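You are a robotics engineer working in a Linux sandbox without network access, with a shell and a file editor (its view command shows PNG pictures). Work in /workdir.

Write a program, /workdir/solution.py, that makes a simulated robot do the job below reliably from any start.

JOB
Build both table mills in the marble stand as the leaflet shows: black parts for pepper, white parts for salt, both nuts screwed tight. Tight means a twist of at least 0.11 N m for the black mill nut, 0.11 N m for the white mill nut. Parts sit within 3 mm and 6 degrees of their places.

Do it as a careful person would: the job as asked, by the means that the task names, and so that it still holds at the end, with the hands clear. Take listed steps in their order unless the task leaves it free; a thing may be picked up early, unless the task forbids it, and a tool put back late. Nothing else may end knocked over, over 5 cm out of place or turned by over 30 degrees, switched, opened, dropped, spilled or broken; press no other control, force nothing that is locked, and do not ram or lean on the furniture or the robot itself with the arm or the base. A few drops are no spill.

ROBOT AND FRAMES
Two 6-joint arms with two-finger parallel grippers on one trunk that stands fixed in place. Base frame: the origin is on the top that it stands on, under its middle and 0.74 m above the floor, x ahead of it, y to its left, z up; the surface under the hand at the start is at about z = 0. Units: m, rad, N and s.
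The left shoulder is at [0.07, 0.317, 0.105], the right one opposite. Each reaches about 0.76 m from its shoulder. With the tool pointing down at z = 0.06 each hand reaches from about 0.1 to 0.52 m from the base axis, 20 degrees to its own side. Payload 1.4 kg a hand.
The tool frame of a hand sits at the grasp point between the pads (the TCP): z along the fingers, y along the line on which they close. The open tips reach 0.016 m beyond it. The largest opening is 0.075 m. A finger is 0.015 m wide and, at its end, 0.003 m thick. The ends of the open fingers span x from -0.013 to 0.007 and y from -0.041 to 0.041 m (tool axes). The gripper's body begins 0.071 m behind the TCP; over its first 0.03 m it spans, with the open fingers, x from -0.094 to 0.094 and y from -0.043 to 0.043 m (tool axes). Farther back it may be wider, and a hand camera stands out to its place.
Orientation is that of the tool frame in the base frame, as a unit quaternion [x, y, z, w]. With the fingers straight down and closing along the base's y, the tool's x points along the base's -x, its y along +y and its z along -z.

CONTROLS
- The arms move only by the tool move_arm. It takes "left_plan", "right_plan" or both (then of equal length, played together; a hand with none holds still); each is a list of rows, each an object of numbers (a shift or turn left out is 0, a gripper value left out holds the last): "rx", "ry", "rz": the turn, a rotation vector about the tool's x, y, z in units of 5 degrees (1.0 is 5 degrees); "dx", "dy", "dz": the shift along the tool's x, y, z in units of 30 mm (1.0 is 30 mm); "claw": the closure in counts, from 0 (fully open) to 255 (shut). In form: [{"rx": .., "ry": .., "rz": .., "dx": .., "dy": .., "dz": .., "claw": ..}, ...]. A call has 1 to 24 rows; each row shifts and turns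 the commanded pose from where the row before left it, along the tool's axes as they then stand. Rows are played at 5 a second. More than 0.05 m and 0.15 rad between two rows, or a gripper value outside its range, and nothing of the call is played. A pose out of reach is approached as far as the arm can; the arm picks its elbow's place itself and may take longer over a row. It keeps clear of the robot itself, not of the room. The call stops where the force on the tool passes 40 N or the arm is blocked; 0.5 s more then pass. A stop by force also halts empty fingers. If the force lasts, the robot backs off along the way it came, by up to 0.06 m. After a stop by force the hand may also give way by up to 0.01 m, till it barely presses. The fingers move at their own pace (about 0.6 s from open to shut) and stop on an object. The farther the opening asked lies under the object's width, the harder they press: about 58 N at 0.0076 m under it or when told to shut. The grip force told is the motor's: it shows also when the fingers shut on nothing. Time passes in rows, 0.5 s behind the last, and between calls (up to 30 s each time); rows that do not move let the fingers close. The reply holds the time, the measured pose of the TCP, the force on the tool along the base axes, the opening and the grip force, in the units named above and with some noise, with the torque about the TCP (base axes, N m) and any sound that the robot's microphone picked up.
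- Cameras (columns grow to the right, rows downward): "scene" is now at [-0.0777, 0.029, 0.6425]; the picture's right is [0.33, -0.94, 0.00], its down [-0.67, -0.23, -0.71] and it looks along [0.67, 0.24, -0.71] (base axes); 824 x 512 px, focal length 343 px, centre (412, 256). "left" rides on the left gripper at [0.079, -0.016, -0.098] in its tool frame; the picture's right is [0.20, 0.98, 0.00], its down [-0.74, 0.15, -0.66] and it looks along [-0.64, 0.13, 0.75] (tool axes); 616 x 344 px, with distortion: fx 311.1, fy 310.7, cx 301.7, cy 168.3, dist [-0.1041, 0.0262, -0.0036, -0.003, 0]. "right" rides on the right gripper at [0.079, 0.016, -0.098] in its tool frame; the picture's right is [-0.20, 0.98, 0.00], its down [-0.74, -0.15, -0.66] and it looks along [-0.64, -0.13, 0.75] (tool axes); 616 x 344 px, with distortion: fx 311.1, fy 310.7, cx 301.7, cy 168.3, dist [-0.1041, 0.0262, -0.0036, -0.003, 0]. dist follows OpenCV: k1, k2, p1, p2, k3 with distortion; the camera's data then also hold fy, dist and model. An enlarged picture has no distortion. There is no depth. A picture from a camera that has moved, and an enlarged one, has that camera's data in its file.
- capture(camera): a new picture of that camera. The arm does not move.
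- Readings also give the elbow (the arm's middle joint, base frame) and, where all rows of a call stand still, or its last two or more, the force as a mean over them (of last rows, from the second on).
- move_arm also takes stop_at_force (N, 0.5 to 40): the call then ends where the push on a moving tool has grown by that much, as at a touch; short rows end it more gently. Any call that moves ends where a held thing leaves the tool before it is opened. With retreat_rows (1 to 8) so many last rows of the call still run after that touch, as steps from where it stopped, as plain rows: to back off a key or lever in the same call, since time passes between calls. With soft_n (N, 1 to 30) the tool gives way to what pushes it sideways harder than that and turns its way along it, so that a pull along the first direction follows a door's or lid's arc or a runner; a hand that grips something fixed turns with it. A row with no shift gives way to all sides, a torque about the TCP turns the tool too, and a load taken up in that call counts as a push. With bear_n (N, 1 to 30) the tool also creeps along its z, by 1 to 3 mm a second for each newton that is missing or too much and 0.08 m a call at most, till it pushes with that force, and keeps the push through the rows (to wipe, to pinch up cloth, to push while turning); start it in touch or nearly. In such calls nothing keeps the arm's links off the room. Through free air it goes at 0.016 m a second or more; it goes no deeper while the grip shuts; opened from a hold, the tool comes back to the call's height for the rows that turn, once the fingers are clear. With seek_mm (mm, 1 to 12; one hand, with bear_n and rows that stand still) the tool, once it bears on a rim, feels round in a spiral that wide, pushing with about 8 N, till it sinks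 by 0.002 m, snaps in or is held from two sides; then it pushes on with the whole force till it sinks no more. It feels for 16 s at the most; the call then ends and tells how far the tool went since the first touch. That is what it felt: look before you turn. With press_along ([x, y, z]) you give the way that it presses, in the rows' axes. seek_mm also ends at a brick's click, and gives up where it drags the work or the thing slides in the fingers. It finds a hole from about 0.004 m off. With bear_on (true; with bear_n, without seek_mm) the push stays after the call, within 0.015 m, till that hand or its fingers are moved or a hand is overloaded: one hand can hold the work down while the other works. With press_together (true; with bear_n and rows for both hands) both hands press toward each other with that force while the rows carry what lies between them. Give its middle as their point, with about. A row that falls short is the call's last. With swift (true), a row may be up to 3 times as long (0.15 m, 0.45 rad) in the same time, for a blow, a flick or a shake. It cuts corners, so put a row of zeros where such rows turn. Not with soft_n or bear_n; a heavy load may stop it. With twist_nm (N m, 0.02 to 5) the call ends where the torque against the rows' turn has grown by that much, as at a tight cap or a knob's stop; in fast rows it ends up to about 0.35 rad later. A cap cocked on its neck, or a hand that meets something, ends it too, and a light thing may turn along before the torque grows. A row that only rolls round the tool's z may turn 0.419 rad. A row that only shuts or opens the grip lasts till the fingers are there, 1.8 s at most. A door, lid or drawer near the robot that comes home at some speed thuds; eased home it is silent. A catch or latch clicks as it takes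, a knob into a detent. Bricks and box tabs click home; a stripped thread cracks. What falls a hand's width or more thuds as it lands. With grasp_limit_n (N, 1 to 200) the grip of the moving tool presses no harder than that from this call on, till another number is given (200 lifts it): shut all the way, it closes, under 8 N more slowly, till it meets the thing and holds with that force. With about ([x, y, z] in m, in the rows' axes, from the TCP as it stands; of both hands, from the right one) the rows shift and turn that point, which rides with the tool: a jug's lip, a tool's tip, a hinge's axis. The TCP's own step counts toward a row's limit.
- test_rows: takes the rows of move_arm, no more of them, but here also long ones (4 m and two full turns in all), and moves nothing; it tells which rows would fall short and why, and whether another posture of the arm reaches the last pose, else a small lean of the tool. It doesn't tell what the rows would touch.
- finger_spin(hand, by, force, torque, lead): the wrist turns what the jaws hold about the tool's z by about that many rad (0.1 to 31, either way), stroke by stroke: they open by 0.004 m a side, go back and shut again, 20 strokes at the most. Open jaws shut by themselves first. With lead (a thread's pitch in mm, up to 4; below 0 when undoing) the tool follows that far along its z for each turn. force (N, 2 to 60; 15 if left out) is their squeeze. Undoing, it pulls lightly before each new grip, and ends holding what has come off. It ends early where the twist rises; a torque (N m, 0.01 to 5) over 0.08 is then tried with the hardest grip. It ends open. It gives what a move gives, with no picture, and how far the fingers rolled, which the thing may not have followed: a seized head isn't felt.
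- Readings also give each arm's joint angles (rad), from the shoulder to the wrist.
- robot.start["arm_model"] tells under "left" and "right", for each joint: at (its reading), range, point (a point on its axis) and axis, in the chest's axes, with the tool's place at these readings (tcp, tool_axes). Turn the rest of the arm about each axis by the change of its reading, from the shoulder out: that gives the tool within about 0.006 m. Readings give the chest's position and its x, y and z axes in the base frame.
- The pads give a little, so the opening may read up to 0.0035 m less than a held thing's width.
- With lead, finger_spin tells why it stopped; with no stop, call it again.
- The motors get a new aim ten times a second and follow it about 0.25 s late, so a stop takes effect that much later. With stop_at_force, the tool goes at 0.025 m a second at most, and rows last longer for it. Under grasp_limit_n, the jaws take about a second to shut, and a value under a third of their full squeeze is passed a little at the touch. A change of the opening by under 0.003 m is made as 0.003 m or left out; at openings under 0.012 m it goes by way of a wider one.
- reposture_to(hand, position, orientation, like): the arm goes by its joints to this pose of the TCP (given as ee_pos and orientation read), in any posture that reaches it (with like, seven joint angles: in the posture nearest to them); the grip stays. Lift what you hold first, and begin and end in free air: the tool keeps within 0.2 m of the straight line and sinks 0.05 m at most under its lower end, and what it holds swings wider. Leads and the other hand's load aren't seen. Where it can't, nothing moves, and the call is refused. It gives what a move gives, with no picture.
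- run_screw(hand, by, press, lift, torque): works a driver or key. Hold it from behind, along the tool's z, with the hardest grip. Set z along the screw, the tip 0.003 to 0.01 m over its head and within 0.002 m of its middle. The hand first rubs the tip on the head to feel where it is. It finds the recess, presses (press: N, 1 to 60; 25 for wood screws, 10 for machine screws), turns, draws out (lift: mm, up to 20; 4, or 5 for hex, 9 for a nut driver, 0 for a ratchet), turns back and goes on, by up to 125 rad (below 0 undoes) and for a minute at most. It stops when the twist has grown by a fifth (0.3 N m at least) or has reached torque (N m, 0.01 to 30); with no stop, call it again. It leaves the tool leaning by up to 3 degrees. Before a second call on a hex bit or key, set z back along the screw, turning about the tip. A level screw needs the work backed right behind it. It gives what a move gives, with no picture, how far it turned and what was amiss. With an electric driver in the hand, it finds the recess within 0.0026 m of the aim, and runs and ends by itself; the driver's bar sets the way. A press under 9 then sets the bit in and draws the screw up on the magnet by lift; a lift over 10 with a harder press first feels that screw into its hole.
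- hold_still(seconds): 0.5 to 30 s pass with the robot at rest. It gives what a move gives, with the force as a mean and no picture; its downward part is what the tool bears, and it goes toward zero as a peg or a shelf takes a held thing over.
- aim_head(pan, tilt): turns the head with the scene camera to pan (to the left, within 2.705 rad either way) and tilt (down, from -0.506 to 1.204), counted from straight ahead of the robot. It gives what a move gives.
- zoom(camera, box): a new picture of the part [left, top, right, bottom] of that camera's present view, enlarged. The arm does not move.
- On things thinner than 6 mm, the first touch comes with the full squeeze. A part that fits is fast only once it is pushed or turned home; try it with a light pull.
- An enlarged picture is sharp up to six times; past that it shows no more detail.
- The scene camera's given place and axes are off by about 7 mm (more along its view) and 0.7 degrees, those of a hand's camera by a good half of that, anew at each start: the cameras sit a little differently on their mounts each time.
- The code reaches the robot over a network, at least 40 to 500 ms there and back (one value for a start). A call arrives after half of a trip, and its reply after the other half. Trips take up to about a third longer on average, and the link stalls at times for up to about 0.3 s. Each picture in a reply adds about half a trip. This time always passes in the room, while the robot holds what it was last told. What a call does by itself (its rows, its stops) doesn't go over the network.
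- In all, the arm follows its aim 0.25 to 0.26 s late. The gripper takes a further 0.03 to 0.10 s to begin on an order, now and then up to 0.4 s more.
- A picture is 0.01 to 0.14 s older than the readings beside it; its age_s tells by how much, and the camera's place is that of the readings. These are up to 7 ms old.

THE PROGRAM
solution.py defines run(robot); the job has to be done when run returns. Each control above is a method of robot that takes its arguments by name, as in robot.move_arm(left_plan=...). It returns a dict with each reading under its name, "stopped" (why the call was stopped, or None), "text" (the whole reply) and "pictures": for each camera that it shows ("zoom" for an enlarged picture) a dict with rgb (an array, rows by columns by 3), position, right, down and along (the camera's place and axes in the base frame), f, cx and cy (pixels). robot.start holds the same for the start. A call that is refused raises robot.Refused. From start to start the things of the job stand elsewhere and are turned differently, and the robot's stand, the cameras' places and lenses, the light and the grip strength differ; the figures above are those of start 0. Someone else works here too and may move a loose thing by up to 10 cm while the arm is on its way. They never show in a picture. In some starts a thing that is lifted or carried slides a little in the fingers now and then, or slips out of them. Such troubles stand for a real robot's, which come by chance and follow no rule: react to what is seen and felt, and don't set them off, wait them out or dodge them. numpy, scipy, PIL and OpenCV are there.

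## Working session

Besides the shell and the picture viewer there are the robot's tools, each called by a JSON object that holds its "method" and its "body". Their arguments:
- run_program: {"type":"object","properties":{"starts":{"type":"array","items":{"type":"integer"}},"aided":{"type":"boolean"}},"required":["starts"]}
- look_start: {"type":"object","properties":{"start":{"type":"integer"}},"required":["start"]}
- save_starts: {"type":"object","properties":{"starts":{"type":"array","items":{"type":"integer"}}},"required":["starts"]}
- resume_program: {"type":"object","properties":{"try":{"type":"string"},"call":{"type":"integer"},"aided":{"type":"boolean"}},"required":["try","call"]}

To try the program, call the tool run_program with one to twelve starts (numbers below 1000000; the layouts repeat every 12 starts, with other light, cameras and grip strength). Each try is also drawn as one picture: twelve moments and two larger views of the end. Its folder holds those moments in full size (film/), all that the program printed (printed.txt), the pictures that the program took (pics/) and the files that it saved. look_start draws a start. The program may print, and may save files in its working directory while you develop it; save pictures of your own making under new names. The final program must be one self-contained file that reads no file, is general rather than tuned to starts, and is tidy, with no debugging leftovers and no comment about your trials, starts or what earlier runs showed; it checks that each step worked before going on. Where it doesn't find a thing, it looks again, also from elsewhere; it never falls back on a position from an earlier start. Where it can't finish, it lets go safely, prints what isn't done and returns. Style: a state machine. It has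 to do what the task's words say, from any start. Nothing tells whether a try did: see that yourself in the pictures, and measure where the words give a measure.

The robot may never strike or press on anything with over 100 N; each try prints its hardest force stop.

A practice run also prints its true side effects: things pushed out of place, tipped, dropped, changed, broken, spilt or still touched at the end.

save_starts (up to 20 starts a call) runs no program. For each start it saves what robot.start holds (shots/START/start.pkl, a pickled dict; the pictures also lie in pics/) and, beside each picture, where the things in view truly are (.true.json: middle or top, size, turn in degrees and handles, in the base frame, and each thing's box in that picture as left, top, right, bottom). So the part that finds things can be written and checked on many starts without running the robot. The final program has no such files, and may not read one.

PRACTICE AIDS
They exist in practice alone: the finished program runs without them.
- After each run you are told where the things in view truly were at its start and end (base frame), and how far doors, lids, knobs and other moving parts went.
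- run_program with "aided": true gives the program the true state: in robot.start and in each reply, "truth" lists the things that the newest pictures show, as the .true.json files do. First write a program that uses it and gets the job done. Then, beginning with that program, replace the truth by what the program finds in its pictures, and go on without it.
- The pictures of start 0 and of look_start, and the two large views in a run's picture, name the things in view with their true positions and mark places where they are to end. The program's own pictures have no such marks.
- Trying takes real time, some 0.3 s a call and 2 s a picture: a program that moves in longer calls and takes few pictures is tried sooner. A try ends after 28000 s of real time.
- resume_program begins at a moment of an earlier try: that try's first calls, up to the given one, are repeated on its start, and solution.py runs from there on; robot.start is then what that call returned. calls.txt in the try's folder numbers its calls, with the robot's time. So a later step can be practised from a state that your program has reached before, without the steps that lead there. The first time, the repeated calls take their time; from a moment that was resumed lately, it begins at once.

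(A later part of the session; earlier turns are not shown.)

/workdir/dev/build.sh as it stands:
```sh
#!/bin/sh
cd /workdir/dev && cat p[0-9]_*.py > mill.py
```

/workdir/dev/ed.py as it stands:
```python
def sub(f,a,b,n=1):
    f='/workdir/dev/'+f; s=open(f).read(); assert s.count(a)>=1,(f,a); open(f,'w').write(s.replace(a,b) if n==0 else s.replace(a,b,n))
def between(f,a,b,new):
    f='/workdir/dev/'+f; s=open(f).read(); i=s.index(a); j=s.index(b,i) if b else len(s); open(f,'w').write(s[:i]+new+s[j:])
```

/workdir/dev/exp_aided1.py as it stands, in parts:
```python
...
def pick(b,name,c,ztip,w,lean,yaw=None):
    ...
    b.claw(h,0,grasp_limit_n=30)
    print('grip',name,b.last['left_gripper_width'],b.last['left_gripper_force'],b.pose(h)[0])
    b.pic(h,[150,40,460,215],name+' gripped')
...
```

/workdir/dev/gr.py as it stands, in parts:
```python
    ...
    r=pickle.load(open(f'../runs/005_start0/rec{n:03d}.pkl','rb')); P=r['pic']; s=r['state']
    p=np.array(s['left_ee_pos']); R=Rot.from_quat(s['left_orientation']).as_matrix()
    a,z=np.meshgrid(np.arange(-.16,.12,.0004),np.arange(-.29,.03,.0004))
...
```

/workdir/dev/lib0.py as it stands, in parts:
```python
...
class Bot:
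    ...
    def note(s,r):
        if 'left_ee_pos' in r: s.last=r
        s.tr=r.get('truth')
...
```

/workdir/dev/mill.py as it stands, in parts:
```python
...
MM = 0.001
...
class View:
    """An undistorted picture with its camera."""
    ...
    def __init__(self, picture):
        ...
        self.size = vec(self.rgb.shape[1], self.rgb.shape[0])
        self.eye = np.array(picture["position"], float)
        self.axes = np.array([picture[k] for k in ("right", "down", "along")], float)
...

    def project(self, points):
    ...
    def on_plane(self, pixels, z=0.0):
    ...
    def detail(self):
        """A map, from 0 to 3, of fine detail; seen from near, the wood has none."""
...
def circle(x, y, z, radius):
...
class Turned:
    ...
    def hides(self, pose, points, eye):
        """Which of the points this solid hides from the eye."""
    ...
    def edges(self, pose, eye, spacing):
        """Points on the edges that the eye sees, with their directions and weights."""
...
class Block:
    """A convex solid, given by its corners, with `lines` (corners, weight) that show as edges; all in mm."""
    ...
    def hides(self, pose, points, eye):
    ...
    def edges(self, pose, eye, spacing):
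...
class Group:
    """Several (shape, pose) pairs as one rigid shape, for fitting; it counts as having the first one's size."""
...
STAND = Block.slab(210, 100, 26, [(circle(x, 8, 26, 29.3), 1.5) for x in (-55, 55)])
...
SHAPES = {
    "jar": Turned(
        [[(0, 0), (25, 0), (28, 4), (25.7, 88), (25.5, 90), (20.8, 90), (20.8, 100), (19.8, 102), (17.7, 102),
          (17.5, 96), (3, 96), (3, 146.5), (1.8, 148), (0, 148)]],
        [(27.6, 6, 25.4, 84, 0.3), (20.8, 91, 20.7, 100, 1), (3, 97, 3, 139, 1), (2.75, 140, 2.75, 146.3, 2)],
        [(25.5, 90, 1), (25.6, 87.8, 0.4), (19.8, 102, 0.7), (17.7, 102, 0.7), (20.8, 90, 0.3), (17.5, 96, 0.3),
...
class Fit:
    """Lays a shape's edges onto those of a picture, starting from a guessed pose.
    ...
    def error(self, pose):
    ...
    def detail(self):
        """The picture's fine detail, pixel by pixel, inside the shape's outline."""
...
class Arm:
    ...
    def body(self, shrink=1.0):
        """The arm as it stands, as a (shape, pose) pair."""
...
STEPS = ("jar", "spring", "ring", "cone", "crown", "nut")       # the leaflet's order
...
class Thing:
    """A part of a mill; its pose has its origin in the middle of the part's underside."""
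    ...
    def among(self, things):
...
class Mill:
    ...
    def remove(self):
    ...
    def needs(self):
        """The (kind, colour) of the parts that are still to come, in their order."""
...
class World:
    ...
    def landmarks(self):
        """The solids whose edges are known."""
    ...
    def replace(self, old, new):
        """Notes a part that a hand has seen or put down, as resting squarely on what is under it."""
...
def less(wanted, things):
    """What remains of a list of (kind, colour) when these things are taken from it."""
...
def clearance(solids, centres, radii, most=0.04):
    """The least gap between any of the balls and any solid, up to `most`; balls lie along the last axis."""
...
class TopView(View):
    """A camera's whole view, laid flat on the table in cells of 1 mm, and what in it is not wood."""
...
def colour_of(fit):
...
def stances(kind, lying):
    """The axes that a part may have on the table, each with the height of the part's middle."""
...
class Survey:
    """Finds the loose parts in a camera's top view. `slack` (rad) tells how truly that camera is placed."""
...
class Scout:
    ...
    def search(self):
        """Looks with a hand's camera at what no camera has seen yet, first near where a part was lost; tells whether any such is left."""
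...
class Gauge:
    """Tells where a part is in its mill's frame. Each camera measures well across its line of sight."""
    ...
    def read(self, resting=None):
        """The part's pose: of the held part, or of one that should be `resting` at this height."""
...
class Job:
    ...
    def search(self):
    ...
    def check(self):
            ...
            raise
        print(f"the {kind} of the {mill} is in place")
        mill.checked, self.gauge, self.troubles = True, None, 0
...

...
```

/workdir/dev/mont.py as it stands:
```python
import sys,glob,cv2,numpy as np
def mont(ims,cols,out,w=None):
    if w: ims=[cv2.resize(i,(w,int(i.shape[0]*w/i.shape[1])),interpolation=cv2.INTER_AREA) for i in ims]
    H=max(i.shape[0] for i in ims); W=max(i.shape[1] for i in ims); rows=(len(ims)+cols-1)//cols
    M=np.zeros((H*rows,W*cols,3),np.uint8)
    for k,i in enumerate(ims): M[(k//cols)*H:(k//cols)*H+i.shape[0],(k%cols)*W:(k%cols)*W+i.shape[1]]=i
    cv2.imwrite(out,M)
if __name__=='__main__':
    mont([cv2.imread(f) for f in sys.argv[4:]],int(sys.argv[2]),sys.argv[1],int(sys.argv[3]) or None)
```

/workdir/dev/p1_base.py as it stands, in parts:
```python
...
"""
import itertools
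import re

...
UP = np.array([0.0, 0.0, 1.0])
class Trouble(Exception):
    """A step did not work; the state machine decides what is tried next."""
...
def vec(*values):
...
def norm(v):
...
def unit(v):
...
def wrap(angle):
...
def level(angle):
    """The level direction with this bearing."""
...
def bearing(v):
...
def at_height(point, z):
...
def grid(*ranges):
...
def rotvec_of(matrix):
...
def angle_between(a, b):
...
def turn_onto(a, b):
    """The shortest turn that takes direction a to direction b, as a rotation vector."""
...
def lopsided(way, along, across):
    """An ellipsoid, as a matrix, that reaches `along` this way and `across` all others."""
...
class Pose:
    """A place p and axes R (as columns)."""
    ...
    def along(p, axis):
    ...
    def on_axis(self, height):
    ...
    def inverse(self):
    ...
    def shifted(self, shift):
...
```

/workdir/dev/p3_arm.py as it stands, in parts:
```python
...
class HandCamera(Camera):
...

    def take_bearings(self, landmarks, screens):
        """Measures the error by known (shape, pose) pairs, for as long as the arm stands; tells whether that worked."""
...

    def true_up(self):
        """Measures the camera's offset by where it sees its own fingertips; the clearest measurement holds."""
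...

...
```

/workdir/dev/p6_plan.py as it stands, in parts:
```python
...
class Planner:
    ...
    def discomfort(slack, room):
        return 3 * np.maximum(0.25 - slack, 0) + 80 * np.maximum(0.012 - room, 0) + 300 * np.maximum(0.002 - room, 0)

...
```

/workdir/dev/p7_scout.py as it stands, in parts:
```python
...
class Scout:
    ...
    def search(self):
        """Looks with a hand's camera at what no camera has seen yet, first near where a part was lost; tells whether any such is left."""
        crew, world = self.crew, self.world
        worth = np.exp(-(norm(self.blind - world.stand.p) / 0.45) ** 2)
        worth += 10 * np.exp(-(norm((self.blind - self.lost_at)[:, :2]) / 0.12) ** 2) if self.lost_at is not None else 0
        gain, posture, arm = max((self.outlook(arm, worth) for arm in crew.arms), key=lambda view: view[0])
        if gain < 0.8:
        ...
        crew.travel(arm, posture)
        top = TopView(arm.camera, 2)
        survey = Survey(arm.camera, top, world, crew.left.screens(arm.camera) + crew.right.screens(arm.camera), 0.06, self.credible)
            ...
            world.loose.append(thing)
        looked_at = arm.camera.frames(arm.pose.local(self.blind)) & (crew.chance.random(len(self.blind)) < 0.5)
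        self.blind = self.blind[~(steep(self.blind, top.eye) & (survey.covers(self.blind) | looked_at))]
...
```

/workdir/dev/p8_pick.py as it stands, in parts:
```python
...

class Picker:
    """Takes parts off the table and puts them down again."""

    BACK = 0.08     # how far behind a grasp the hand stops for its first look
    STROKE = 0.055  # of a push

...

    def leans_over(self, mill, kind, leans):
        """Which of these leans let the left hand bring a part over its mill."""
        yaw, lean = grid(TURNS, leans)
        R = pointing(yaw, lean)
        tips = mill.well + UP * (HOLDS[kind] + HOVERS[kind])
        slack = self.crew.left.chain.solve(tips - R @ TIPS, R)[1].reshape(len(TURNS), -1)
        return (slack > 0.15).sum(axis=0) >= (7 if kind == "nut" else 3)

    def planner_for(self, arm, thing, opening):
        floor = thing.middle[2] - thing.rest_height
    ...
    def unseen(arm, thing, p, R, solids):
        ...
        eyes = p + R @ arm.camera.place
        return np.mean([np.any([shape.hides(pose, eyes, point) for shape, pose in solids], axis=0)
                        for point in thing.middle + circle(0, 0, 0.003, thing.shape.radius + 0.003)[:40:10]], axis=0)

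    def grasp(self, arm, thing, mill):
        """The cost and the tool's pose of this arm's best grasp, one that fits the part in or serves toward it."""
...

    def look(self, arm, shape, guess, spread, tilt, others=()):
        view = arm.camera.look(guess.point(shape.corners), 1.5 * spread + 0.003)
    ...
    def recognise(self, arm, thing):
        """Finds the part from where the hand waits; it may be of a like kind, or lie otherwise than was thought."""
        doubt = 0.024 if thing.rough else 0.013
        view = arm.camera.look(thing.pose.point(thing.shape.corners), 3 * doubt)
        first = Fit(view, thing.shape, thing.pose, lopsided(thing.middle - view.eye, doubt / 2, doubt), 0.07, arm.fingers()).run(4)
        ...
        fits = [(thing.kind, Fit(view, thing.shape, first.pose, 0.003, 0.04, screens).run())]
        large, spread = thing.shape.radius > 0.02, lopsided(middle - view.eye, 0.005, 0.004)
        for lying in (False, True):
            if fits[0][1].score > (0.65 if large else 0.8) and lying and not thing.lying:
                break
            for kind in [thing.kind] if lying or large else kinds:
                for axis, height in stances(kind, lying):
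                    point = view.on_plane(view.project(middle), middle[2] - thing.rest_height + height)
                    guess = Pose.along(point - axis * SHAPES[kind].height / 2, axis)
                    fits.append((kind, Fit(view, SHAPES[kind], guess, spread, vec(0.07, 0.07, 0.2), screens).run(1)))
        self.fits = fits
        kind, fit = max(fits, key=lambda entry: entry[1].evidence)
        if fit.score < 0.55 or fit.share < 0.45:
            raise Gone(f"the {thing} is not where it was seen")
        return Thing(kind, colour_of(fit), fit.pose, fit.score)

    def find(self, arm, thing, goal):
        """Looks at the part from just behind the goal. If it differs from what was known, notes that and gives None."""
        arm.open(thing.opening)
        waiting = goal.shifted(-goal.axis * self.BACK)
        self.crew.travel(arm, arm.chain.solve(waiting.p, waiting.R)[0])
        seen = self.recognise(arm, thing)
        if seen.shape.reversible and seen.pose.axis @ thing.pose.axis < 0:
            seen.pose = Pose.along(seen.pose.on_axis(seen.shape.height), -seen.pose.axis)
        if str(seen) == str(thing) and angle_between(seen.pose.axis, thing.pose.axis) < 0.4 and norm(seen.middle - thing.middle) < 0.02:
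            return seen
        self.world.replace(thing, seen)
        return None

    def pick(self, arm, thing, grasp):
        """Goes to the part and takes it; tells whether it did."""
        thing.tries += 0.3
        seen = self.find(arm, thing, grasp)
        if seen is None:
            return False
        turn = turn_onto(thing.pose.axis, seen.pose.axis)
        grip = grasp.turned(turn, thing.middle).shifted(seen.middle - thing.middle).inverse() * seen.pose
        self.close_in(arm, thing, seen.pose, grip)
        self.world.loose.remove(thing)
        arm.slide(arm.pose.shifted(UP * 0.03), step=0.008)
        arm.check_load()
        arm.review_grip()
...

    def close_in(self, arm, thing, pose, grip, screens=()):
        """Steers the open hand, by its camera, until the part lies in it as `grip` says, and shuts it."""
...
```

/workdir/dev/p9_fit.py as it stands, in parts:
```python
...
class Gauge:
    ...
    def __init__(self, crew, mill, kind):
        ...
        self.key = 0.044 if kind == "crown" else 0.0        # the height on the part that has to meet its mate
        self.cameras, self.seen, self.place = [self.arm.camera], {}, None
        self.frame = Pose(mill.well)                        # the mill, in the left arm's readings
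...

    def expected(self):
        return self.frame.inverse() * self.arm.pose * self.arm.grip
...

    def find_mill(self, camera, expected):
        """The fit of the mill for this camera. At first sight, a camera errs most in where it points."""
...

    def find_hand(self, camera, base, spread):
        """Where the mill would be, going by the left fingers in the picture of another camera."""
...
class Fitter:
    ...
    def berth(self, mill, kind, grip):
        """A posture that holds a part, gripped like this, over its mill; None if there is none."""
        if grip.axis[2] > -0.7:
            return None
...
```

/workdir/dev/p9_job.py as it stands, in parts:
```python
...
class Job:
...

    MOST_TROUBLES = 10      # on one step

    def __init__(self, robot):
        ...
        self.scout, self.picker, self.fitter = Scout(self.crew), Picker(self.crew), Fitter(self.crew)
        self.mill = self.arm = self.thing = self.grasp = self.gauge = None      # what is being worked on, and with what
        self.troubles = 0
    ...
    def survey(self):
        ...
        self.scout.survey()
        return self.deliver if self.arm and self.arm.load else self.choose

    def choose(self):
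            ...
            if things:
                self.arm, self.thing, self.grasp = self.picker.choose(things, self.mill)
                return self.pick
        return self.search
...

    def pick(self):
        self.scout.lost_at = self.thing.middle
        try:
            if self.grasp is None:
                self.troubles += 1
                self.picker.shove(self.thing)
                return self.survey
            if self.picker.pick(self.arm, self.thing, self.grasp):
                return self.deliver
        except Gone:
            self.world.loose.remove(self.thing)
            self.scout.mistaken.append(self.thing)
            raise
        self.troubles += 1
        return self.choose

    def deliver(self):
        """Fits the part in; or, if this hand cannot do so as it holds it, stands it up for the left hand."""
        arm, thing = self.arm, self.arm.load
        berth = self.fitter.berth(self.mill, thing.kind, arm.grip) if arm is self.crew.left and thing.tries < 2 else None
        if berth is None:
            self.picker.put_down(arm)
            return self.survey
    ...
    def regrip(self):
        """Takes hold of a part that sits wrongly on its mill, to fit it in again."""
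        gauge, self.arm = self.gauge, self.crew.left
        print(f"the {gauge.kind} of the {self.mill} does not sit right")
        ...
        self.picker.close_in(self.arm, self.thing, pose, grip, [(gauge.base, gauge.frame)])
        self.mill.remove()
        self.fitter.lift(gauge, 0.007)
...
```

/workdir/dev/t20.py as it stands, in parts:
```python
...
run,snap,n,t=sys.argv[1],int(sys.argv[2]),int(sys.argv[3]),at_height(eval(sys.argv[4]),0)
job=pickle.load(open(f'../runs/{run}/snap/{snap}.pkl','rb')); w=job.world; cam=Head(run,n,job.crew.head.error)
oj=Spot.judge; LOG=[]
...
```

View /tmp/a.png

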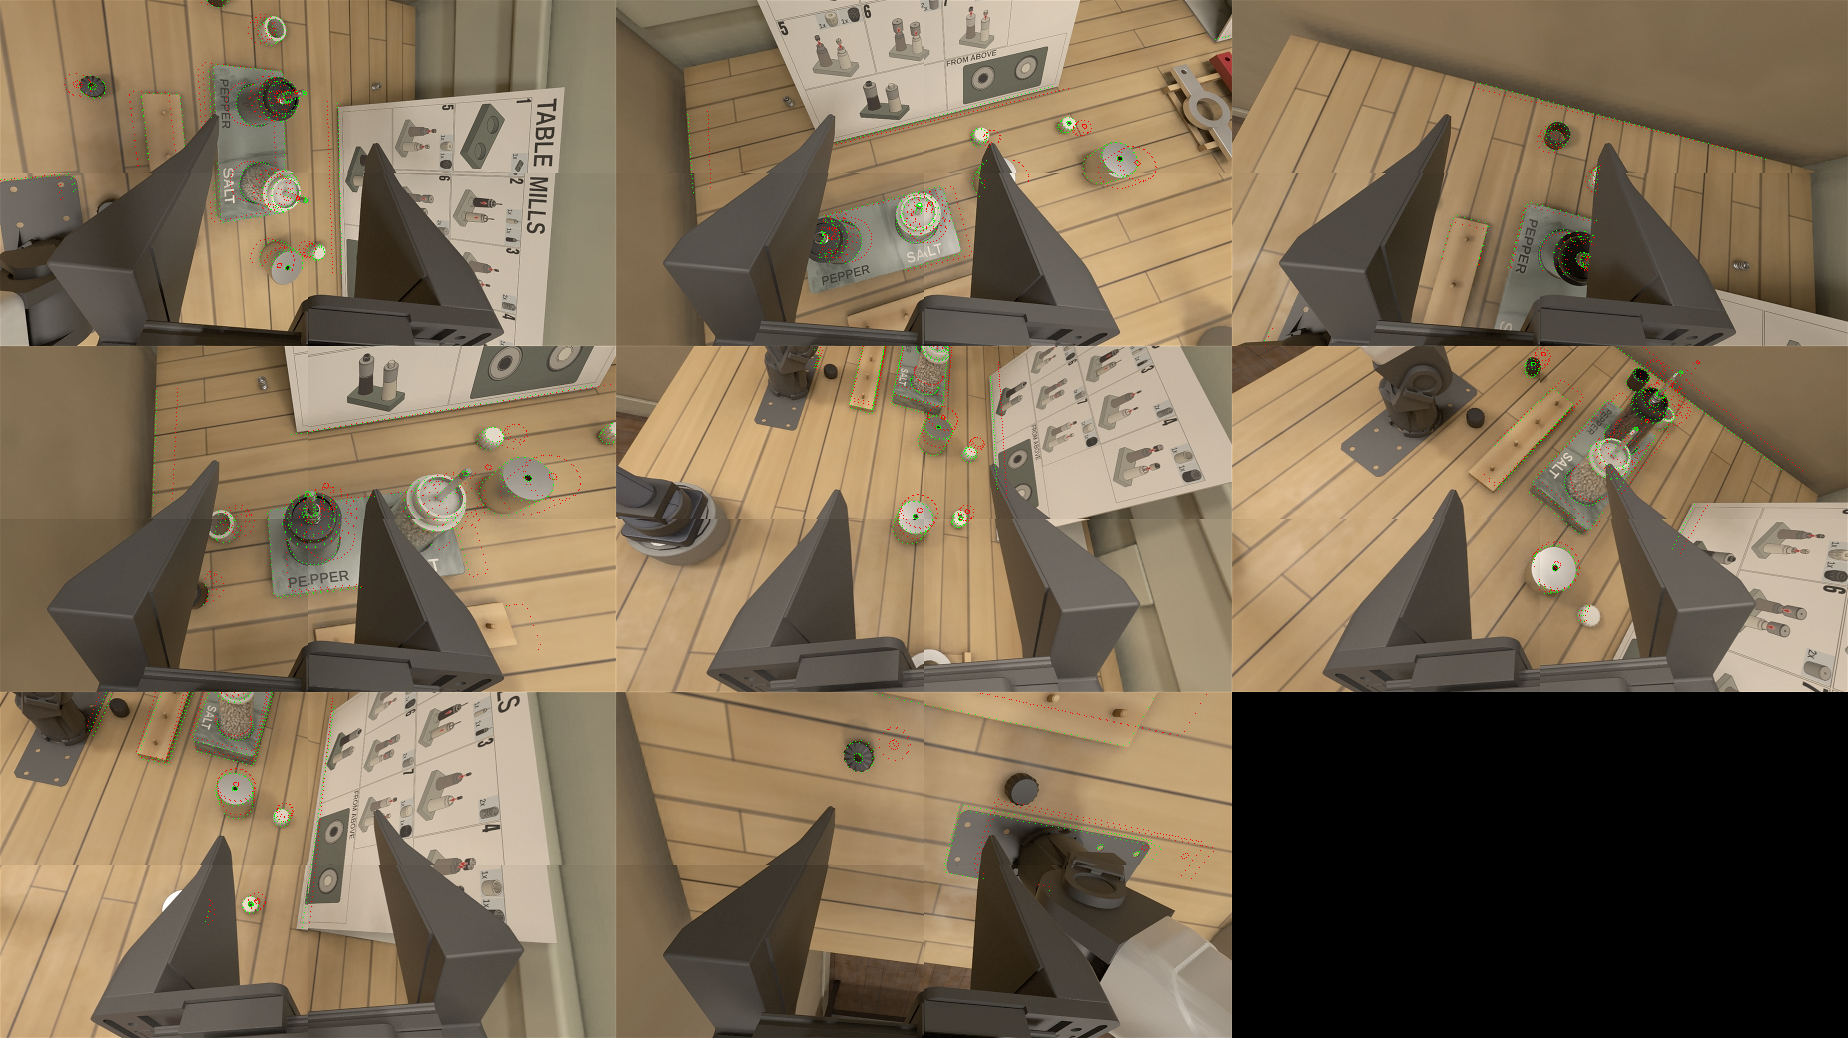

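```bash
cd /workdir/dev; cat > e2.py <<'EOF'
from ed import *
sub('p1_base.py','import itertools\n','import copy\nimport itertools\n')
between('p3_arm.py','    def take_bearings(','    def true_up','''    def with_bearings(self, landmarks, screens):
        """A copy, good while the arm stands, whose error is measured by known (shape, pose) pairs if they show."""
        view = self.enlarge(self.whole.size / 2, 1.0)
        middle = Pose(view.on_plane(view.size * (0.5, 0.35)))
        group = Group([(shape, middle.inverse() * pose) for shape, pose in landmarks])
        sight = middle.p - view.eye
        guesses = [middle.turned(unit(sight) * roll, middle.p) for roll in (0.0, -0.04, 0.04)]
        spread = lopsided(sight, 0.006, 0.045 * norm(sight))
        fit = max((Fit(view, group, guess, spread, 0.04, screens, pivot=0.0).run() for guess in guesses), key=lambda fit: fit.score)
        camera = copy.copy(self)
        camera.error = fit.pose * middle.inverse() if fit.score > 0.55 else ORIGIN
        return camera

''')
between('p7_scout.py','        top = TopView(arm.camera, 2)','        looked_at =','''        screens = crew.left.screens(arm.camera) + crew.right.screens(arm.camera)
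        camera = arm.camera.with_bearings(world.landmarks(), screens)
        top, rough = TopView(camera, 2), camera.error is ORIGIN
        screens = [(shape, camera.error.inverse() * pose) for shape, pose in screens]
        survey = Survey(camera, top, world, screens, 0.06 if rough else 0.025, self.credible)
        survey.known = world.loose
        for thing in survey.run(less(world.wanted(), world.loose)):
            thing.rough = rough
            world.loose.append(thing)
''')
sub('p7_scout.py','''        crew, world = self.crew, self.world
        worth = np.exp(''','''        crew, world = self.crew, self.world
        if not len(self.blind):
            return False
        worth = np.exp(''')
sub('p6_plan.py','''        return 3 * np.maximum(0.25 - slack, 0) + 80 * np.maximum(0.012 - room, 0) + 300 * np.maximum(0.002 - room, 0)''',
'''        return 3 * np.maximum(0.25 - slack, 0) + np.maximum(vec(0.03, 0.012, 0.002) - room[:, None], 0) @ vec(12, 70, 300)''')
between('p8_pick.py','    def leans_over(','    def planner_for','''    def leans_over(self, mill, kind, leans):
        """Which of these leans let the left hand bring a part over its mill, with its camera looking on from the side."""
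        steps = np.arange(0.1, 0.66, 0.05)
        R = pointing(*grid(TURNS, steps))
        tips = mill.well + UP * (HOLDS[kind] + HOVERS[kind])
        slack = self.crew.left.chain.solve(tips - R @ TIPS, R)[1].reshape(len(TURNS), -1)
        return np.interp(leans, steps, (slack > 0.15).sum(axis=0), left=0) >= (7 if kind == "nut" else 3)

''')
between('p8_pick.py','    def grasp(self, arm','    def look(self, arm','''    def grasps(self, arm, thing, mill, cramped):
        """This arm's best free grasps, as (cost, Grasp); each fits the part in or serves toward that.

        For a `cramped` place, the fingers open less and the hand may lean any way.
        """
        shape, kind, axis = thing.shape, thing.kind, thing.pose.axis
        opening = min(2 * shape.radius + (0.012 if cramped else 0.02), WIDEST)
        planner, floor = self.planner_for(arm, thing, opening)
        least = 0.5 if thing.upright and kind == "jar" else -0.65 if cramped else 0.1 if thing.upright else -0.5
        tilt = 0.45 * (cramped and kind != "jar")
        yaw, lean, side = self.crew.chance.uniform((-np.pi, least, -tilt), (np.pi, 0.65, tilt), (2500 if cramped else 600, 3)).T
        R = pointing(bearing(axis) + np.pi * (yaw > 0) if thing.lying else yaw, lean, side)
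        if thing.upright:
            tips = thing.pose.on_axis(HOLDS[kind])
            cost = np.abs(lean - 0.35) + 1.5 * ~(self.leans_over(mill, kind, lean) & (arm is self.crew.left))
        else:
            tips = at_height(thing.middle, floor + HOLDS["nut" if shape.height < 0.03 else kind])
            if thing.lying:
                depth = np.clip((shape.radius - 0.001 - 0.008 * np.abs(np.sin(lean))) / np.cos(lean), 0, 0.012)
                tips = thing.pose.on_axis(min(shape.height / 2, 0.065)) + R[..., 2] * depth[:, None]
            up = -np.einsum("nij,i->nj", R, axis)
            wanted = np.arctan2(up[:, 0], up[:, 2])[:, None] + np.pi * np.arange(1 + shape.reversible)
            cost = 3 * np.abs(wrap(wanted[..., None] - table_leans(kind))).min(axis=(1, 2)) + 0.6 * (thing.lying & (lean < 0))
        lower_tip = tips[..., 2] - floor - opening / 2 * np.abs(np.sin(side))
        p = tips + UP * np.maximum(0.003 * bool(tilt) - lower_tip, 0)[:, None] - R @ TIPS
        ways = [p - R[..., 2] * back for back in np.linspace(0, self.BACK, 5)] + [p + UP * 0.03]
        q, slack, room = planner.judge(np.stack(ways, axis=1), R[:, None], floor)
        cost += planner.discomfort(slack, room) + 0.25 * np.abs(q[:, 0, 5]) + 3 * np.abs(side) + 0.5 * cramped
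        cost += sum(1.5 * np.exp(-norm((R - other).reshape(-1, 9)) ** 2) for other in thing.shunned)
        free = np.nonzero(room > -0.003)[0]
        cost[free] += 2 * sum(self.unseen(arm, thing, ways[k][free], R[free], planner.solids) for k in (0, 4))
        return [(cost[i], Grasp(arm, thing, Pose(p[i], R[i]), opening)) for i in sorted(free, key=cost.item)[:150]]

    def push_offs(self, arm, thing):
        """This arm's best pushes with shut fingers that get a part into the open, as (cost, Grasp)."""
        planner, floor = self.planner_for(arm, thing, 0.0)
        ways = np.array([level(angle) for angle in TURNS[::2]])
        path = thing.middle + ways[:, None] * np.linspace(0, self.STROKE, 6)[:, None]
        space = clearance(planner.solids, path[:, :, None], thing.shape.radius, most=0.06)
        number = self.crew.chance.integers(len(ways), size=4000)
        limits = (-np.pi, -0.65, -0.45, 0.008, -0.4), (np.pi, 0.65, 0.45, 0.02, 0.4)
        yaw, lean, side, gap, aside = self.crew.chance.uniform(*limits, (len(number), 5)).T
        way, R, home = ways[number], pointing(yaw, lean, side), thing.middle - self.crew.left.chain.base
        gap += ((thing.middle - thing.pose.point(thing.shape.corners)) @ way.T).max(axis=0)
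        p = at_height(thing.middle, floor + 0.006) - way * gap[:, None] + np.cross(UP, way) * aside[:, None] * thing.shape.radius - R @ TIPS
        stations = [p - R[..., 2] * back for back in (self.BACK, 0.04, 0.02)] + [p + way * self.STROKE * t for t in (0, 0.3, 0.7, 1)]
        q, slack, room = planner.judge(np.stack(stations, axis=1), R[:, None], floor)
        on_part = clearance([(thing.shape, thing.pose)], *planner.chain.balls(q[:, :4], planner.carried)).min(axis=1)
        cost = planner.discomfort(slack, room) - 40 * space[number, -1] + 2 * np.abs(aside) + 4 * way @ unit(home) * (norm(home) - 0.33)
        free = np.nonzero((room > -0.003) & (on_part > 0) & (space[number].min(axis=1) > min(space[0, 0], 0.002) - 0.001))[0]
        cost[free] += 4 * self.unseen(arm, thing, stations[0][free], R[free], planner.solids)
        return [(cost[i], Grasp(arm, thing, Pose(p[i], R[i]), 0.03, way[i] * self.STROKE)) for i in sorted(free, key=cost.item)[:150]]

    def choose(self, things, mill):
        """The grasp of one of these parts that promises the least trouble; if none is free, a push; else None."""
        pairs = list(itertools.product(self.crew.arms, things))
        for offers in ((self.grasps(*pair, mill, cramped) for pair in pairs for cramped in (False, True)),
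                       (self.push_offs(*pair) for pair in pairs)):
            refused = []
            for _, grasp in sorted(itertools.chain(*offers), key=lambda offer: offer[0] + offer[1].thing.tries - offer[1].thing.score):
                if len(refused) < 20 and not any(grasp.like(other) for other in refused):
                    if grasp.allowed(grasp.pose.shifted(0.007 * unit((grasp.arm.chain.base - grasp.pose.p) * vec(1, 1, 0)))):
                        return grasp
                    refused.append(grasp)
        return None

    def shove(self, grasp):
        """Pushes a part out of a place where no grasp gets at it."""
        arm, thing = grasp.arm, grasp.thing
        seen = self.find(grasp)
        if seen is None:
            return
        start = grasp.pose.shifted(seen.middle - thing.middle)
        arm.open(0.0)
        arm.settle(start.shifted(-start.axis * 0.03), 0.002)
        if not arm.slide(start, step=0.005, stop_at_force=12):
            arm.slide(start.shifted(grasp.stroke), step=0.004, stop_at_force=12)
        arm.slide(arm.pose.shifted(-arm.pose.axis * 0.06), step=0.01)
        self.world.replace(thing, Thing(thing.kind, thing.colour, thing.pose.shifted(0.7 * grasp.stroke)))

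''')
sub('p8_pick.py','''class Picker:
    """Takes parts off the table and puts them down again."""

    BACK = 0.08     # how far behind a grasp the hand stops for its first look
''','''class Grasp:
    """How an arm is to get at a part: with the tool at `pose` to grip it, or to push it from there by `stroke`."""

    def __init__(self, arm, thing, pose, opening, stroke=None):
        self.arm, self.thing, self.pose, self.opening, self.stroke = arm, thing, pose, opening, stroke

    def like(self, other):
        same = (self.arm, self.thing, self.opening) == (other.arm, other.thing, other.opening)
        return same and norm(rotvec_of(self.pose.R @ other.pose.R.T)) < 0.25

    def allowed(self, pose):
        """Whether the robot would make this grasp's moves with the tool at this pose."""
        self.arm.open(self.opening)
        last = pose.shifted(UP * 0.03 if self.stroke is None else self.stroke)
        return self.arm.reaches([pose.shifted(-pose.axis * back) for back in (Picker.BACK, 0.04, 0.0)] + [last])


class Picker:
    """Takes parts off the table and puts them down again."""

    BACK = 0.08     # how far behind a grasp the hand stops for its first look
''')
between('p8_pick.py','        large, spread = thing.shape.radius > 0.02','    def close_in(','''        large, spread = thing.shape.radius > 0.02, lopsided(middle - view.eye, 0.005, 0.004)
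        for lying in (False, True):
            if fits[0][1].score > (0.65 if large else 0.8) and lying and not thing.lying and not wire:
                break
            for kind in [thing.kind] if lying or large else kinds:
                for axis, height in stances(kind, lying):
                    point = view.on_plane(view.project(middle), middle[2] - thing.rest_height + height)
                    guess = Pose.along(point - axis * SHAPES[kind].height / 2, axis)
                    fits.append((kind, Fit(view, SHAPES[kind], guess, spread, vec(0.07, 0.07, 0.2), screens).run(3 if wire else 1)))
        merits = np.array([fit.evidence + 0.04 * (abs(fit.pose.axis @ thing.pose.axis) > 0.9) for _, fit in fits])
        if wire:    # the right pose of a spring is the one that takes in all its coils
            covered = np.array([fit.detail().sum() for _, fit in fits])
            merits += covered / (covered.max() + 1)
        self.fits = [fits[i] for i in np.argsort(-merits)]
        kind, fit = fits[np.argmax(merits)]
        if fit.share < 0.45 or (fit.score < 0.46 or fit.detail().mean() < 0.85 if wire else fit.score < 0.55):
            raise Gone(f"the {thing} is not where it was seen")
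        return Thing(kind, colour_of(fit), fit.pose, fit.score)

    def find(self, grasp):
        """Looks at the part from just behind the grasp. If it differs from what was known, notes that and gives None."""
        arm, thing = grasp.arm, grasp.thing
        thing.tries += 0.3
        thing.shunned.append(grasp.pose.R)
        arm.open(grasp.opening)
        waiting = grasp.pose.shifted(-grasp.pose.axis * self.BACK)
        self.crew.travel(arm, arm.chain.solve(waiting.p, waiting.R)[0])
        seen = self.recognise(arm, thing)
        if seen.shape.reversible and seen.pose.axis @ thing.pose.axis < 0:
            seen.pose = Pose.along(seen.pose.on_axis(seen.shape.height), -seen.pose.axis)
        off = norm(seen.middle - thing.middle)
        if str(seen) == str(thing) and angle_between(seen.pose.axis, thing.pose.axis) < 0.4 and off < (0.015 if thing.rough else 0.028):
            return seen
        if seen.among(other for other in self.world.loose if other is not thing and other.colour == seen.colour):
            raise Gone(f"the {thing} was mistaken for the {seen}")
        self.world.replace(thing, seen)
        return None

    def pick(self, grasp):
        """Goes to the part and takes it; tells whether it did."""
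        arm, thing = grasp.arm, grasp.thing
        seen = self.find(grasp)
        if seen is None:
            return False
        goal = grasp.pose.turned(turn_onto(thing.pose.axis, seen.pose.axis), thing.middle).shifted(seen.middle - thing.middle)
        if not grasp.allowed(goal):
            return False
        thing.opening = grasp.opening
        self.close_in(arm, thing, seen.pose, goal.inverse() * seen.pose)
        self.world.loose.remove(thing)
        arm.slide(arm.pose.shifted(UP * 0.03), step=0.008)
        arm.check_load()
        arm.review_grip()
        return True

''')
sub('p8_pick.py','''        doubt = 0.024 if thing.rough else 0.013
''','''        doubt, wire = 0.024 if thing.rough else 0.013, thing.kind == "spring"
''')
sub('p8_pick.py','''        return np.mean([np.any([shape.hides(pose, eyes, point) for shape, pose in solids], axis=0)
                        for point in thing.middle + circle(0, 0, 0.003, thing.shape.radius + 0.003)[:40:10]], axis=0)''',
'''        solids = [(shape, pose) for shape, pose in solids if shape.gap(pose, thing.middle[None])[0] < 0.2]
        return np.mean([np.any([np.zeros(len(eyes))] + [shape.hides(pose, eyes, point) for shape, pose in solids], axis=0)
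                        for point in thing.middle + circle(0, 0, 0.003, thing.shape.radius + 0.003)[:40:10]], axis=0)''')
# job
sub('p9_job.py','MOST_TROUBLES = 10 ','MOST_TROUBLES = 16 ')
sub('p9_job.py','''        self.mill = self.arm = self.thing = self.grasp = self.gauge = None      # what is being worked on, and with what''',
'''        self.mill = self.grasp = self.gauge = None      # what is being worked on, and how''')
sub('p9_job.py','''        return self.deliver if self.arm and self.arm.load else self.choose''','''        return self.deliver if any(arm.load for arm in self.crew.arms) else self.choose''')
sub('p9_job.py','''                self.arm, self.thing, self.grasp = self.picker.choose(things, self.mill)
                return self.pick''','''                self.grasp, self.scout.lost_at = self.picker.choose(things, self.mill), things[0].middle
                if self.grasp is None:
                    self.world.loose = [thing for thing in self.world.loose if thing not in things]
                    raise Trouble(f"neither hand can get at the {things[0]}")
                return self.pick''')
between('p9_job.py','    def pick(self):','        berth = self.fitter','''    def pick(self):
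        thing = self.grasp.thing
        self.scout.lost_at = thing.middle
        try:
            if self.grasp.stroke is not None:
                self.troubles += 1
                self.picker.shove(self.grasp)
                return self.survey
            if self.picker.pick(self.grasp):
                return self.deliver
        except Gone:
            self.world.loose.remove(thing)
            self.scout.mistaken.append(thing)
            raise
        self.troubles += 1
        return self.choose

    def deliver(self):
        """Fits the part in; or, if this hand cannot do so as it holds it, stands it up for the left hand."""
        arm = next(arm for arm in self.crew.arms if arm.load)
        thing = arm.load
''')
between('p9_job.py','        gauge, self.arm = self.gauge','        self.mill.remove()','''        gauge, arm = self.gauge, self.crew.left
        print(f"the {gauge.kind} of the {self.mill} does not sit right")
        self.troubles += 2
        pose = gauge.frame * gauge.place
        grip = tips_at(pose.on_axis(HOLDS[gauge.kind]), arm.pose.R).inverse() * pose
        self.picker.close_in(arm, Thing(gauge.kind, self.mill.colour, pose), pose, grip, [(gauge.base, gauge.frame)])
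''')
sub('p9_fit.py','        if grip.axis[2] > -0.7:','        if grip.axis[2] > -0.7 or grip.axis[0] > 0.05:')
EOF
python e2.py; sh build.sh; for r in 021_start7 021_start11 021_start9 020_start4 020_start8 020_start6 018_start0 018_start1 018_start3 018_start5; do echo $r $(grep -c ' G \[' ../runs/$r/printed.txt) nopart $(grep -c 'nopart' ../runs/$r/printed.txt) nomill $(grep -c 'no mill' ../runs/$r/printed.txt); done; grep -n 'nopart\|no mill' ../runs/021_start7/printed.txt | cut -c1-170 | head -12; grep -n 'nopart\|no mill' ../runs/021_start11/printed.txt | cut -c1-170 | head
```

```text
021_start7 223 nopart 63 nomill 9
021_start11 163 nopart 3 nomill 0
021_start9 39 nopart 0 nomill 0
020_start4 137 nopart 0 nomill 0
020_start8 162 nopart 7 nomill 0
020_start6 70 nopart 4 nomill 0
018_start0 34 nopart 0 nomill 2
018_start1 313 nopart 1 nomill 2
018_start3 263 nopart 2 nomill 5
018_start5 60 nopart 1 nomill 0
34:      149 G [-0.  -0.6  8.7] 0.0 true [ 1.9 -0.4  9.   1. ]  r[ 0.1 -1.1  9.2]0.80/0.74 s nopart e[ 0.6 -0.5  8.8]
57:      200 G [-0.1  1.9 10.1] 0.7 true [1.2 0.3 9.  0. ]  r[-0.9  4.9  8.2]0.90/0.86 s nopart e[ 0.6 -0.   9.6]
75:      259 G [ -0.6  -6.7 180.8] 0.9 true [ -2.  -7. 181.   1.   0.]  l[ -0.6  -6.7 180.8]0.69/0.75 r nopart e[  0.9  -1.3 175.6]
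76:      263 G [ -3.5   2.2 158.2] 0.4 true [ -4.   2. 158.   2.   0.]  l[ -3.5   2.2 158.2]0.70/0.72 r nopart e[ -1.7   2.2 158.2]
77:      267 G [ -0.2   1.1 156.6] 0.4 true [ -1.   1. 157.   2.   0.]  l[ -0.2   1.1 156.6]0.68/0.71 r nopart e[ -0.5  -0.6 156.9]
79:      271 G [  2.3  -0.5 142.5] 2.2 true [  0.   0. 143.   2.   0.]  l[  2.3  -0.5 142.5]0.66/0.68 r nopart e[  1.1   0.2 142.7]
81:      275 G [  3.1  -0.8 143.5] 1.1 true [  0.  -1. 144.   2.   0.]  l[  3.1  -0.8 143.5]0.67/0.70 r nopart e[  2.3  -0.2 143.5]
82:      279 G [  3.2  -0.4 144.4] 0.6 true [ -1.   0. 145.   2.   0.]  l[  3.2  -0.4 144.4]0.68/0.65 r nopart e[  2.3  -0.3 144.5]
83:      283 G [  3.5  -0.4 144.6] 0.3 true [ -1.   0. 145.   2.   0.]  l[  3.5  -0.4 144.6]0.68/0.66 r nopart e[  2.8  -0.6 145. ]
84:      287 G [  3.2  -0.4 144.3] 0.3 true [ -2.   0. 145.   1.   1.]  l[  3.2  -0.4 144.3]0.70/0.68 r nopart e[  1.   -0.3 144.6]
85:      291 G [  3.6  -0.6 143.7] 0.9 true [ -2.   1. 144.   1.   1.]  l[  3.6  -0.6 143.7]0.68/0.68 r nopart e[  2.4  -0.4 144.1]
86:      295 G [  3.4  -0.7 142.7] 1.7 true [ -4.   1. 144.   1.   3.]  l[  3.4  -0.7 142.7]0.68/0.70 r nopart e[ -0.1   0.3 143.5]
185:      576 G [-21.9  -9.2 180.5] 6.2 true [ -2.  -2. 175.   2.   0.]  l[-21.9  -9.2 180.5]0.51/0.85 r nopart e[ -1.2  -1.6 173.1]
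186:      580 G [  5.1   1.4 164.8] 1.2 true [ 22.   7. 154.   5.   0.]  l[  5.1   1.4 164.8]0.50/0.85 r nopart e[  3.4   0.4 163. ]
187:      584 G [ -0.5   1.6 151.4] 0.4 true [ 15.   6. 143.   6.   0.]  l[ -0.5   1.6 151.4]0.48/0.77 r nopart e[ -0.7   0.8 153.8]
```

```bash
cd /workdir/dev; cat > e3.py <<'EOF'
from ed import *
between('p9_fit.py','        self.cameras, self.seen, self.place = [self.arm.camera]','    def expected(self)','''        self.cameras, self.vantages = [self.arm.camera], []
        self.seen, self.bias = {}, {}       # by camera: where it sees the mill, and how it misplaces the held part
        self.place, self.scores = None, []  # of the last reading
        self.frame = Pose(mill.well)        # the mill, in the left arm's readings
        self.neighbours = [(other.shape, Pose(other.well - mill.well)) for other in crew.world.mills if other.parts and other is not mill]
        place = crew.world.stand.shifted(-mill.well)
        stand = Block(place.point(STAND.corners) / MM, [(place.point(line) / MM, weight) for line, weight in STAND.lines])
        if kind == "jar":
            self.base, self.span, self.marks = stand, (-0.02, 0.02), np.array(circle(0, 0, 0.01, 0.05))
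        else:
            self.base = mill.shapes[STEPS.index(kind) - 1]
            self.span, self.marks = (0.02, 0.16), np.array(circle(0, 0, 0.07, 0.028) + circle(0, 0, 0.15, 0.02))
        self.scene = Group([(self.base, ORIGIN)] + self.neighbours + [(stand, ORIGIN)] * (kind != "jar"))

''')
between('p9_fit.py','    def find_mill(self','    def find_hand(','''    def first_sight(self, camera, part):
        """Guesses for the mill, from a picture of the stand with all that is in it. A camera errs most in where it points."""
        own = camera is self.arm.camera
        well = self.frame if own else Pose(self.mill.well)
        view = camera.look(well.point(self.scene.corners), 0.02)
        screens = self.fingers(well) + [(self.part, well * part)] + [self.arm.body(0.7)] * (not own)
        pose = Fit(view, self.scene, well, 0.014, 0.06, screens, pivot=np.mean(self.span)).run(5).pose
        aimed = well.turned(turn_onto(*(place.on_axis(np.mean(self.span)) - view.eye for place in (well, pose))), view.eye)
        sight = aimed.p - view.eye
        return [(pose, 0.003, 0.015)] + [(aimed, lopsided(sight, 0.006, 0.003), lopsided(sight, 0.05, 0.02))]

    def find_mill(self, camera, part):
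        """The fit of the mill for this camera; the part should be at this pose on it."""
        own = camera is self.arm.camera
        if camera not in self.seen:
            fit = self.fit_mill(camera, part, False, self.first_sight(camera, part))
            self.seen[camera] = fit.pose
        elif own:
            fit = self.fit_mill(camera, part, False, [(self.frame, 0.003, 0.015)])
        if not own:
            guesses = [(self.seen[camera], vec(0.002, 0.002, rise), 0.004) for rise in (0.0004, 0.003)]
            fit = self.fit_mill(camera, part, self.kind != "jar", guesses)
        if fit.score < (0.55 if own else 0.45):
            del self.seen[camera]
            return None
        self.seen[camera] = fit.pose
        self.frame = fit.pose if own else self.frame
        return fit

''')
EOF
python e3.py; sh build.sh; sed -n 1,3p ../runs/021_start7/calls.txt | cut -c1-200; sed -n 250,260p ../runs/021_start7/calls.txt | cut -c1-150; sed -n 62,75p ../runs/021_start7/printed.txt | cut -c1-150; cat rep.py | head -12
```

```text
1 0.2 s capture
2 0.6 s capture
3 2.0 s move_arm
250 293.0 s move_arm
251 293.3 s zoom
252 297.6 s move_arm
253 302.1 s move_arm
254 302.4 s zoom
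255 303.2 s zoom
256 303.7 s zoom
257 304.2 s zoom
258 305.0 s zoom
259 305.6 s zoom
260 308.0 s move_arm
    recog 212 spring+1.0:0.78/0.77 spring+1.0:0.77/0.75 spring+0.0:0.57/0.54 spring-0.0:0.57/0.54 pale 1.5 off [ 10.    6.2 -10.5]
      look 214 0.25 [ 7.7  0.3 68.5]
pick: the steel spring was lost from sight
[214 t251 cpu37] RECOVER
[215 t254 cpu37] SURVEY
    stand [298.2 165. ] -86.0 lack [] clutter 6 crs0.81 crs0.81 nub0.75 cob0.77 cow0.81 nuw0.82 riw0.90 rib0.91 sps0.77 sps0.86
[239 t260 cpu43] PICK left steel spring [435.2  98.7   8. ]  lean 0.45
    recog 242 spring+1.0:0.83/0.82 spring+1.0:0.82/0.81 pale 1.24 off [-6.   6.1 -7.1]
      look 244 0.76 [ 0.2  2.5 59.6]
      look 246 0.72 [-0.1  2.  37.5]
      look 248 0.72 [ 3.1  0.5 26.2]
      grip 251 [ 3.1  0.  26.2] -> [ 4.   0.3 25.7] [-0.4  0.  -0.9] w 0.011 0.72
[251 t293 cpu43] DELIVER
      259 G [ -0.6  -6.7 180.8] 0.9 true [ -2.  -7. 181.   1.   0.]  l[ -0.6  -6.7 180.8]0.69/0.75 r nopart e[  0.9  -1.3 175.6]
import glob,json,os,cv2,numpy as np
from mill import *
def picture(f):
    d=json.load(open(f[:-4]+'.json')); d['rgb']=cv2.imread(f)[:,:,::-1].copy(); return d
class Replay:
    """gives a run's pictures in order, from its first scene capture on"""
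    class Refused(Exception): pass
    def __init__(o,run):
        F=sorted(glob.glob(f'/workdir/runs/{run}/pics/*.png'),key=lambda f:int(os.path.basename(f).split('_')[0]))
        i=[k for k,f in enumerate(F) if f.endswith('scene.png') and not os.path.basename(f).startswith('000')][0]
        o.F=F[i:]; o.start={}
    def aim_head(o,**k): return {}
```

```bash
cd /workdir/dev; cat > t29.py <<'EOF'
"""first sight with the scene group, offline"""
import sys,glob,re,pickle,time,numpy as np,cv2,mill
from mill import *
from pics import picfiles
from rep import picture
from mont import mont
np.set_printoptions(precision=1,suppress=True,linewidth=170)
class One:
    def __init__(o,p,name): o.p=p; o.name=name
    def look(o,*a): return View(o.p)
ims=[]
for run in sys.argv[1:]:
    R=f'../runs/{run}'; L=open(R+'/printed.txt').read().split('\n'); P=picfiles(run)
    moves=[int(l.split()[0]) for l in open(R+'/calls.txt') if l[0].isdigit() and l.split()[3]=='move_arm']
    snaps=sorted(int(f.split('/')[-1][:-4]) for f in glob.glob(R+'/snap/*'))
    for i,l in enumerate(L):
        m=re.match(r'\[(\d+) .*DELIVER',l)
        if not m: continue
        n=int(m.group(1)); g=re.match(r'\s*(\d+) G ',next((x for x in L[i+1:i+4] if ' G [' in x),''))
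        gr=re.search(r'-> \[(.*?)\] \[(.*?)\] w ([\d.]+)',L[i-1])
        if not g or not gr: continue
        N=int(g.group(1)); first=max(k for k in moves if k<N)+1
        job=pickle.load(open(f'{R}/snap/{max(s for s in snaps if s<n)}.pkl','rb')); crew=job.crew; arm=crew.left
        pk=next(x for x in L[i::-1] if 'PICK' in x).split(); kind=pk[6]
        if kind=='jar': continue
        done=next((x for x in L[i:] if 'is in place' in x),'')
        cands=[ml for ml in job.world.mills if ml.needs() and ml.needs()[0][0]==kind and ml.needs()[0][1]==pk[5]]
        ml=max(cands,key=lambda ml:ml.well[1])
        pics=[picture(P[k]) for k in range(first,N+1)]
        lp=pics[0]; c=arm.camera; v=View(lp); v.eye=v.eye+0
        Rt=v.axes.T@(c.whole.axes@c.first_pose.R); p=v.eye-Rt@c.place
        crew.link.readings.update({'left_ee_pos':p,'left_orientation':Rotation.from_matrix(Rt).as_quat(),'left_gripper_width':float(gr.group(3))})
        lp['position']=v.eye+Rt@c.shift
        arm.grip=Pose.along(np.array(gr.group(1).split(),float)*MM,unit(np.array(gr.group(2).split(),float)))
        rp=next((q for q in pics if norm(np.array(q['position'])-v.eye)>.02),None)
        G=Gauge(crew,ml,kind); out=f'{run[4:]} {N} {kind[:3]}'
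        arm.camera=One(lp,'left')
        for cam in (arm.camera,One(rp,'right')):
            if cam.p is None: continue
            well=Pose(ml.well); t=time.time(); view=cam.look()
            gs=G.first_sight(cam,G.expected()); t=time.time()-t
            new=G.fit_mill(cam,G.expected(),False,gs)
            old=G.fit_mill(cam,G.expected(),False,[(well,.014,.06)]); old=G.fit_mill(cam,G.expected(),False,[(old.pose,.003,.015)])
            d=norm(view.project(new.pose.on_axis(.12))-view.project(old.pose.on_axis(.12)))/new.scale*1000
            out+=f' | {cam.name[0]} new {new.score:.2f} old {old.score:.2f} d{d:.0f} tilt{np.degrees(angle_between(new.pose.axis,old.pose.axis)):.0f} {t:.0f}s'
            if cam is arm.camera: G.frame=new.pose
            if d>2 or new.score<.6:
                im=(255*(view.rgb[...,::-1]/255)**(1/1.4)).astype(np.uint8).copy()
                for f,col in((old,(0,0,255)),(new,(0,255,0))):
                    for u in view.project(f.edges(f.pose)[0]): cv2.circle(im,tuple(int(round(x)) for x in u),1,col,-1)
                cv2.putText(im,f'{run} {N} {cam.name}',(4,14),0,.5,(255,255,0)); ims.append(im)
        print(out,flush=True)
if ims: mont(ims,3,'/tmp/a.png',None)
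EOF
python t29.py 021_start7 021_start11
```

```text
start7 259 spr | l new 0.72 old 0.73 d0 tilt0 2s | r new 0.36 old 0.62 d63 tilt4 2s
start7 738 spr | l new 0.78 old 0.78 d0 tilt1 2s | r new 0.69 old 0.79 d0 tilt4 2s
start7 799 rin | l new 0.71 old 0.72 d0 tilt1 2s | r new 0.64 old 0.49 d65 tilt3 2s
start7 856 rin | l new 0.69 old 0.70 d0 tilt0 2s | r new 0.69 old 0.73 d0 tilt3 2s
start7 908 con | l new 0.63 old 0.63 d0 tilt0 2s | r new 0.67 old 0.72 d0 tilt4 2s
start7 1001 con | l new 0.76 old 0.75 d0 tilt1 2s | r new 0.71 old 0.78 d0 tilt4 2s
start7 1058 cro | l new 0.56 old 0.56 d0 tilt0 2s | r new 0.69 old 0.51 d54 tilt6 2s
start7 1198 cro | l new 0.74 old 0.74 d0 tilt0 2s | r new 0.75 old 0.75 d0 tilt2 2s
start7 1260 nut | l new 0.72 old 0.73 d0 tilt0 2s | r new 0.75 old 0.42 d57 tilt3 2s
start7 1453 nut | l new 0.66 old 0.66 d0 tilt0 2s | r new 0.62 old 0.70 d2 tilt6 2s
start11 154 spr | l new 0.68 old 0.69 d0 tilt0 2s | r new 0.74 old 0.76 d0 tilt1 2s
start11 206 spr | l new 0.77 old 0.78 d0 tilt0 2s | r new 0.75 old 0.76 d1 tilt1 1s
start11 275 rin | l new 0.72 old 0.71 d0 tilt0 2s | r new 0.66 old 0.67 d0 tilt0 2s
start11 409 rin | l new 0.74 old 0.74 d0 tilt0 2s | r new 0.71 old 0.72 d0 tilt1 1s
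start11 465 con | l new 0.67 old 0.66 d0 tilt0 2s | r new 0.73 old 0.72 d0 tilt0 2s
start11 527 con | l new 0.73 old 0.72 d0 tilt1 2s | r new 0.72 old 0.72 d0 tilt0 2s
start11 576 cro | l new 0.50 old 0.51 d0 tilt0 2s | r new 0.66 old 0.65 d0 tilt0 2s
start11 674 cro | l new 0.61 old 0.61 d0 tilt0 2s | r new 0.65 old 0.65 d0 tilt0 2s
start11 729 cro | l new 0.69 old 0.75 d0 tilt1 2s | r new 0.66 old 0.57 d1 tilt4 2s
start11 815 nut | l new 0.78 old 0.78 d0 tilt0 1s | r new 0.68 old 0.68 d0 tilt0 2s
start11 996 nut | l new 0.77 old 0.78 d0 tilt1 2s | r new 0.67 old 0.65 d0 tilt1 2s
```

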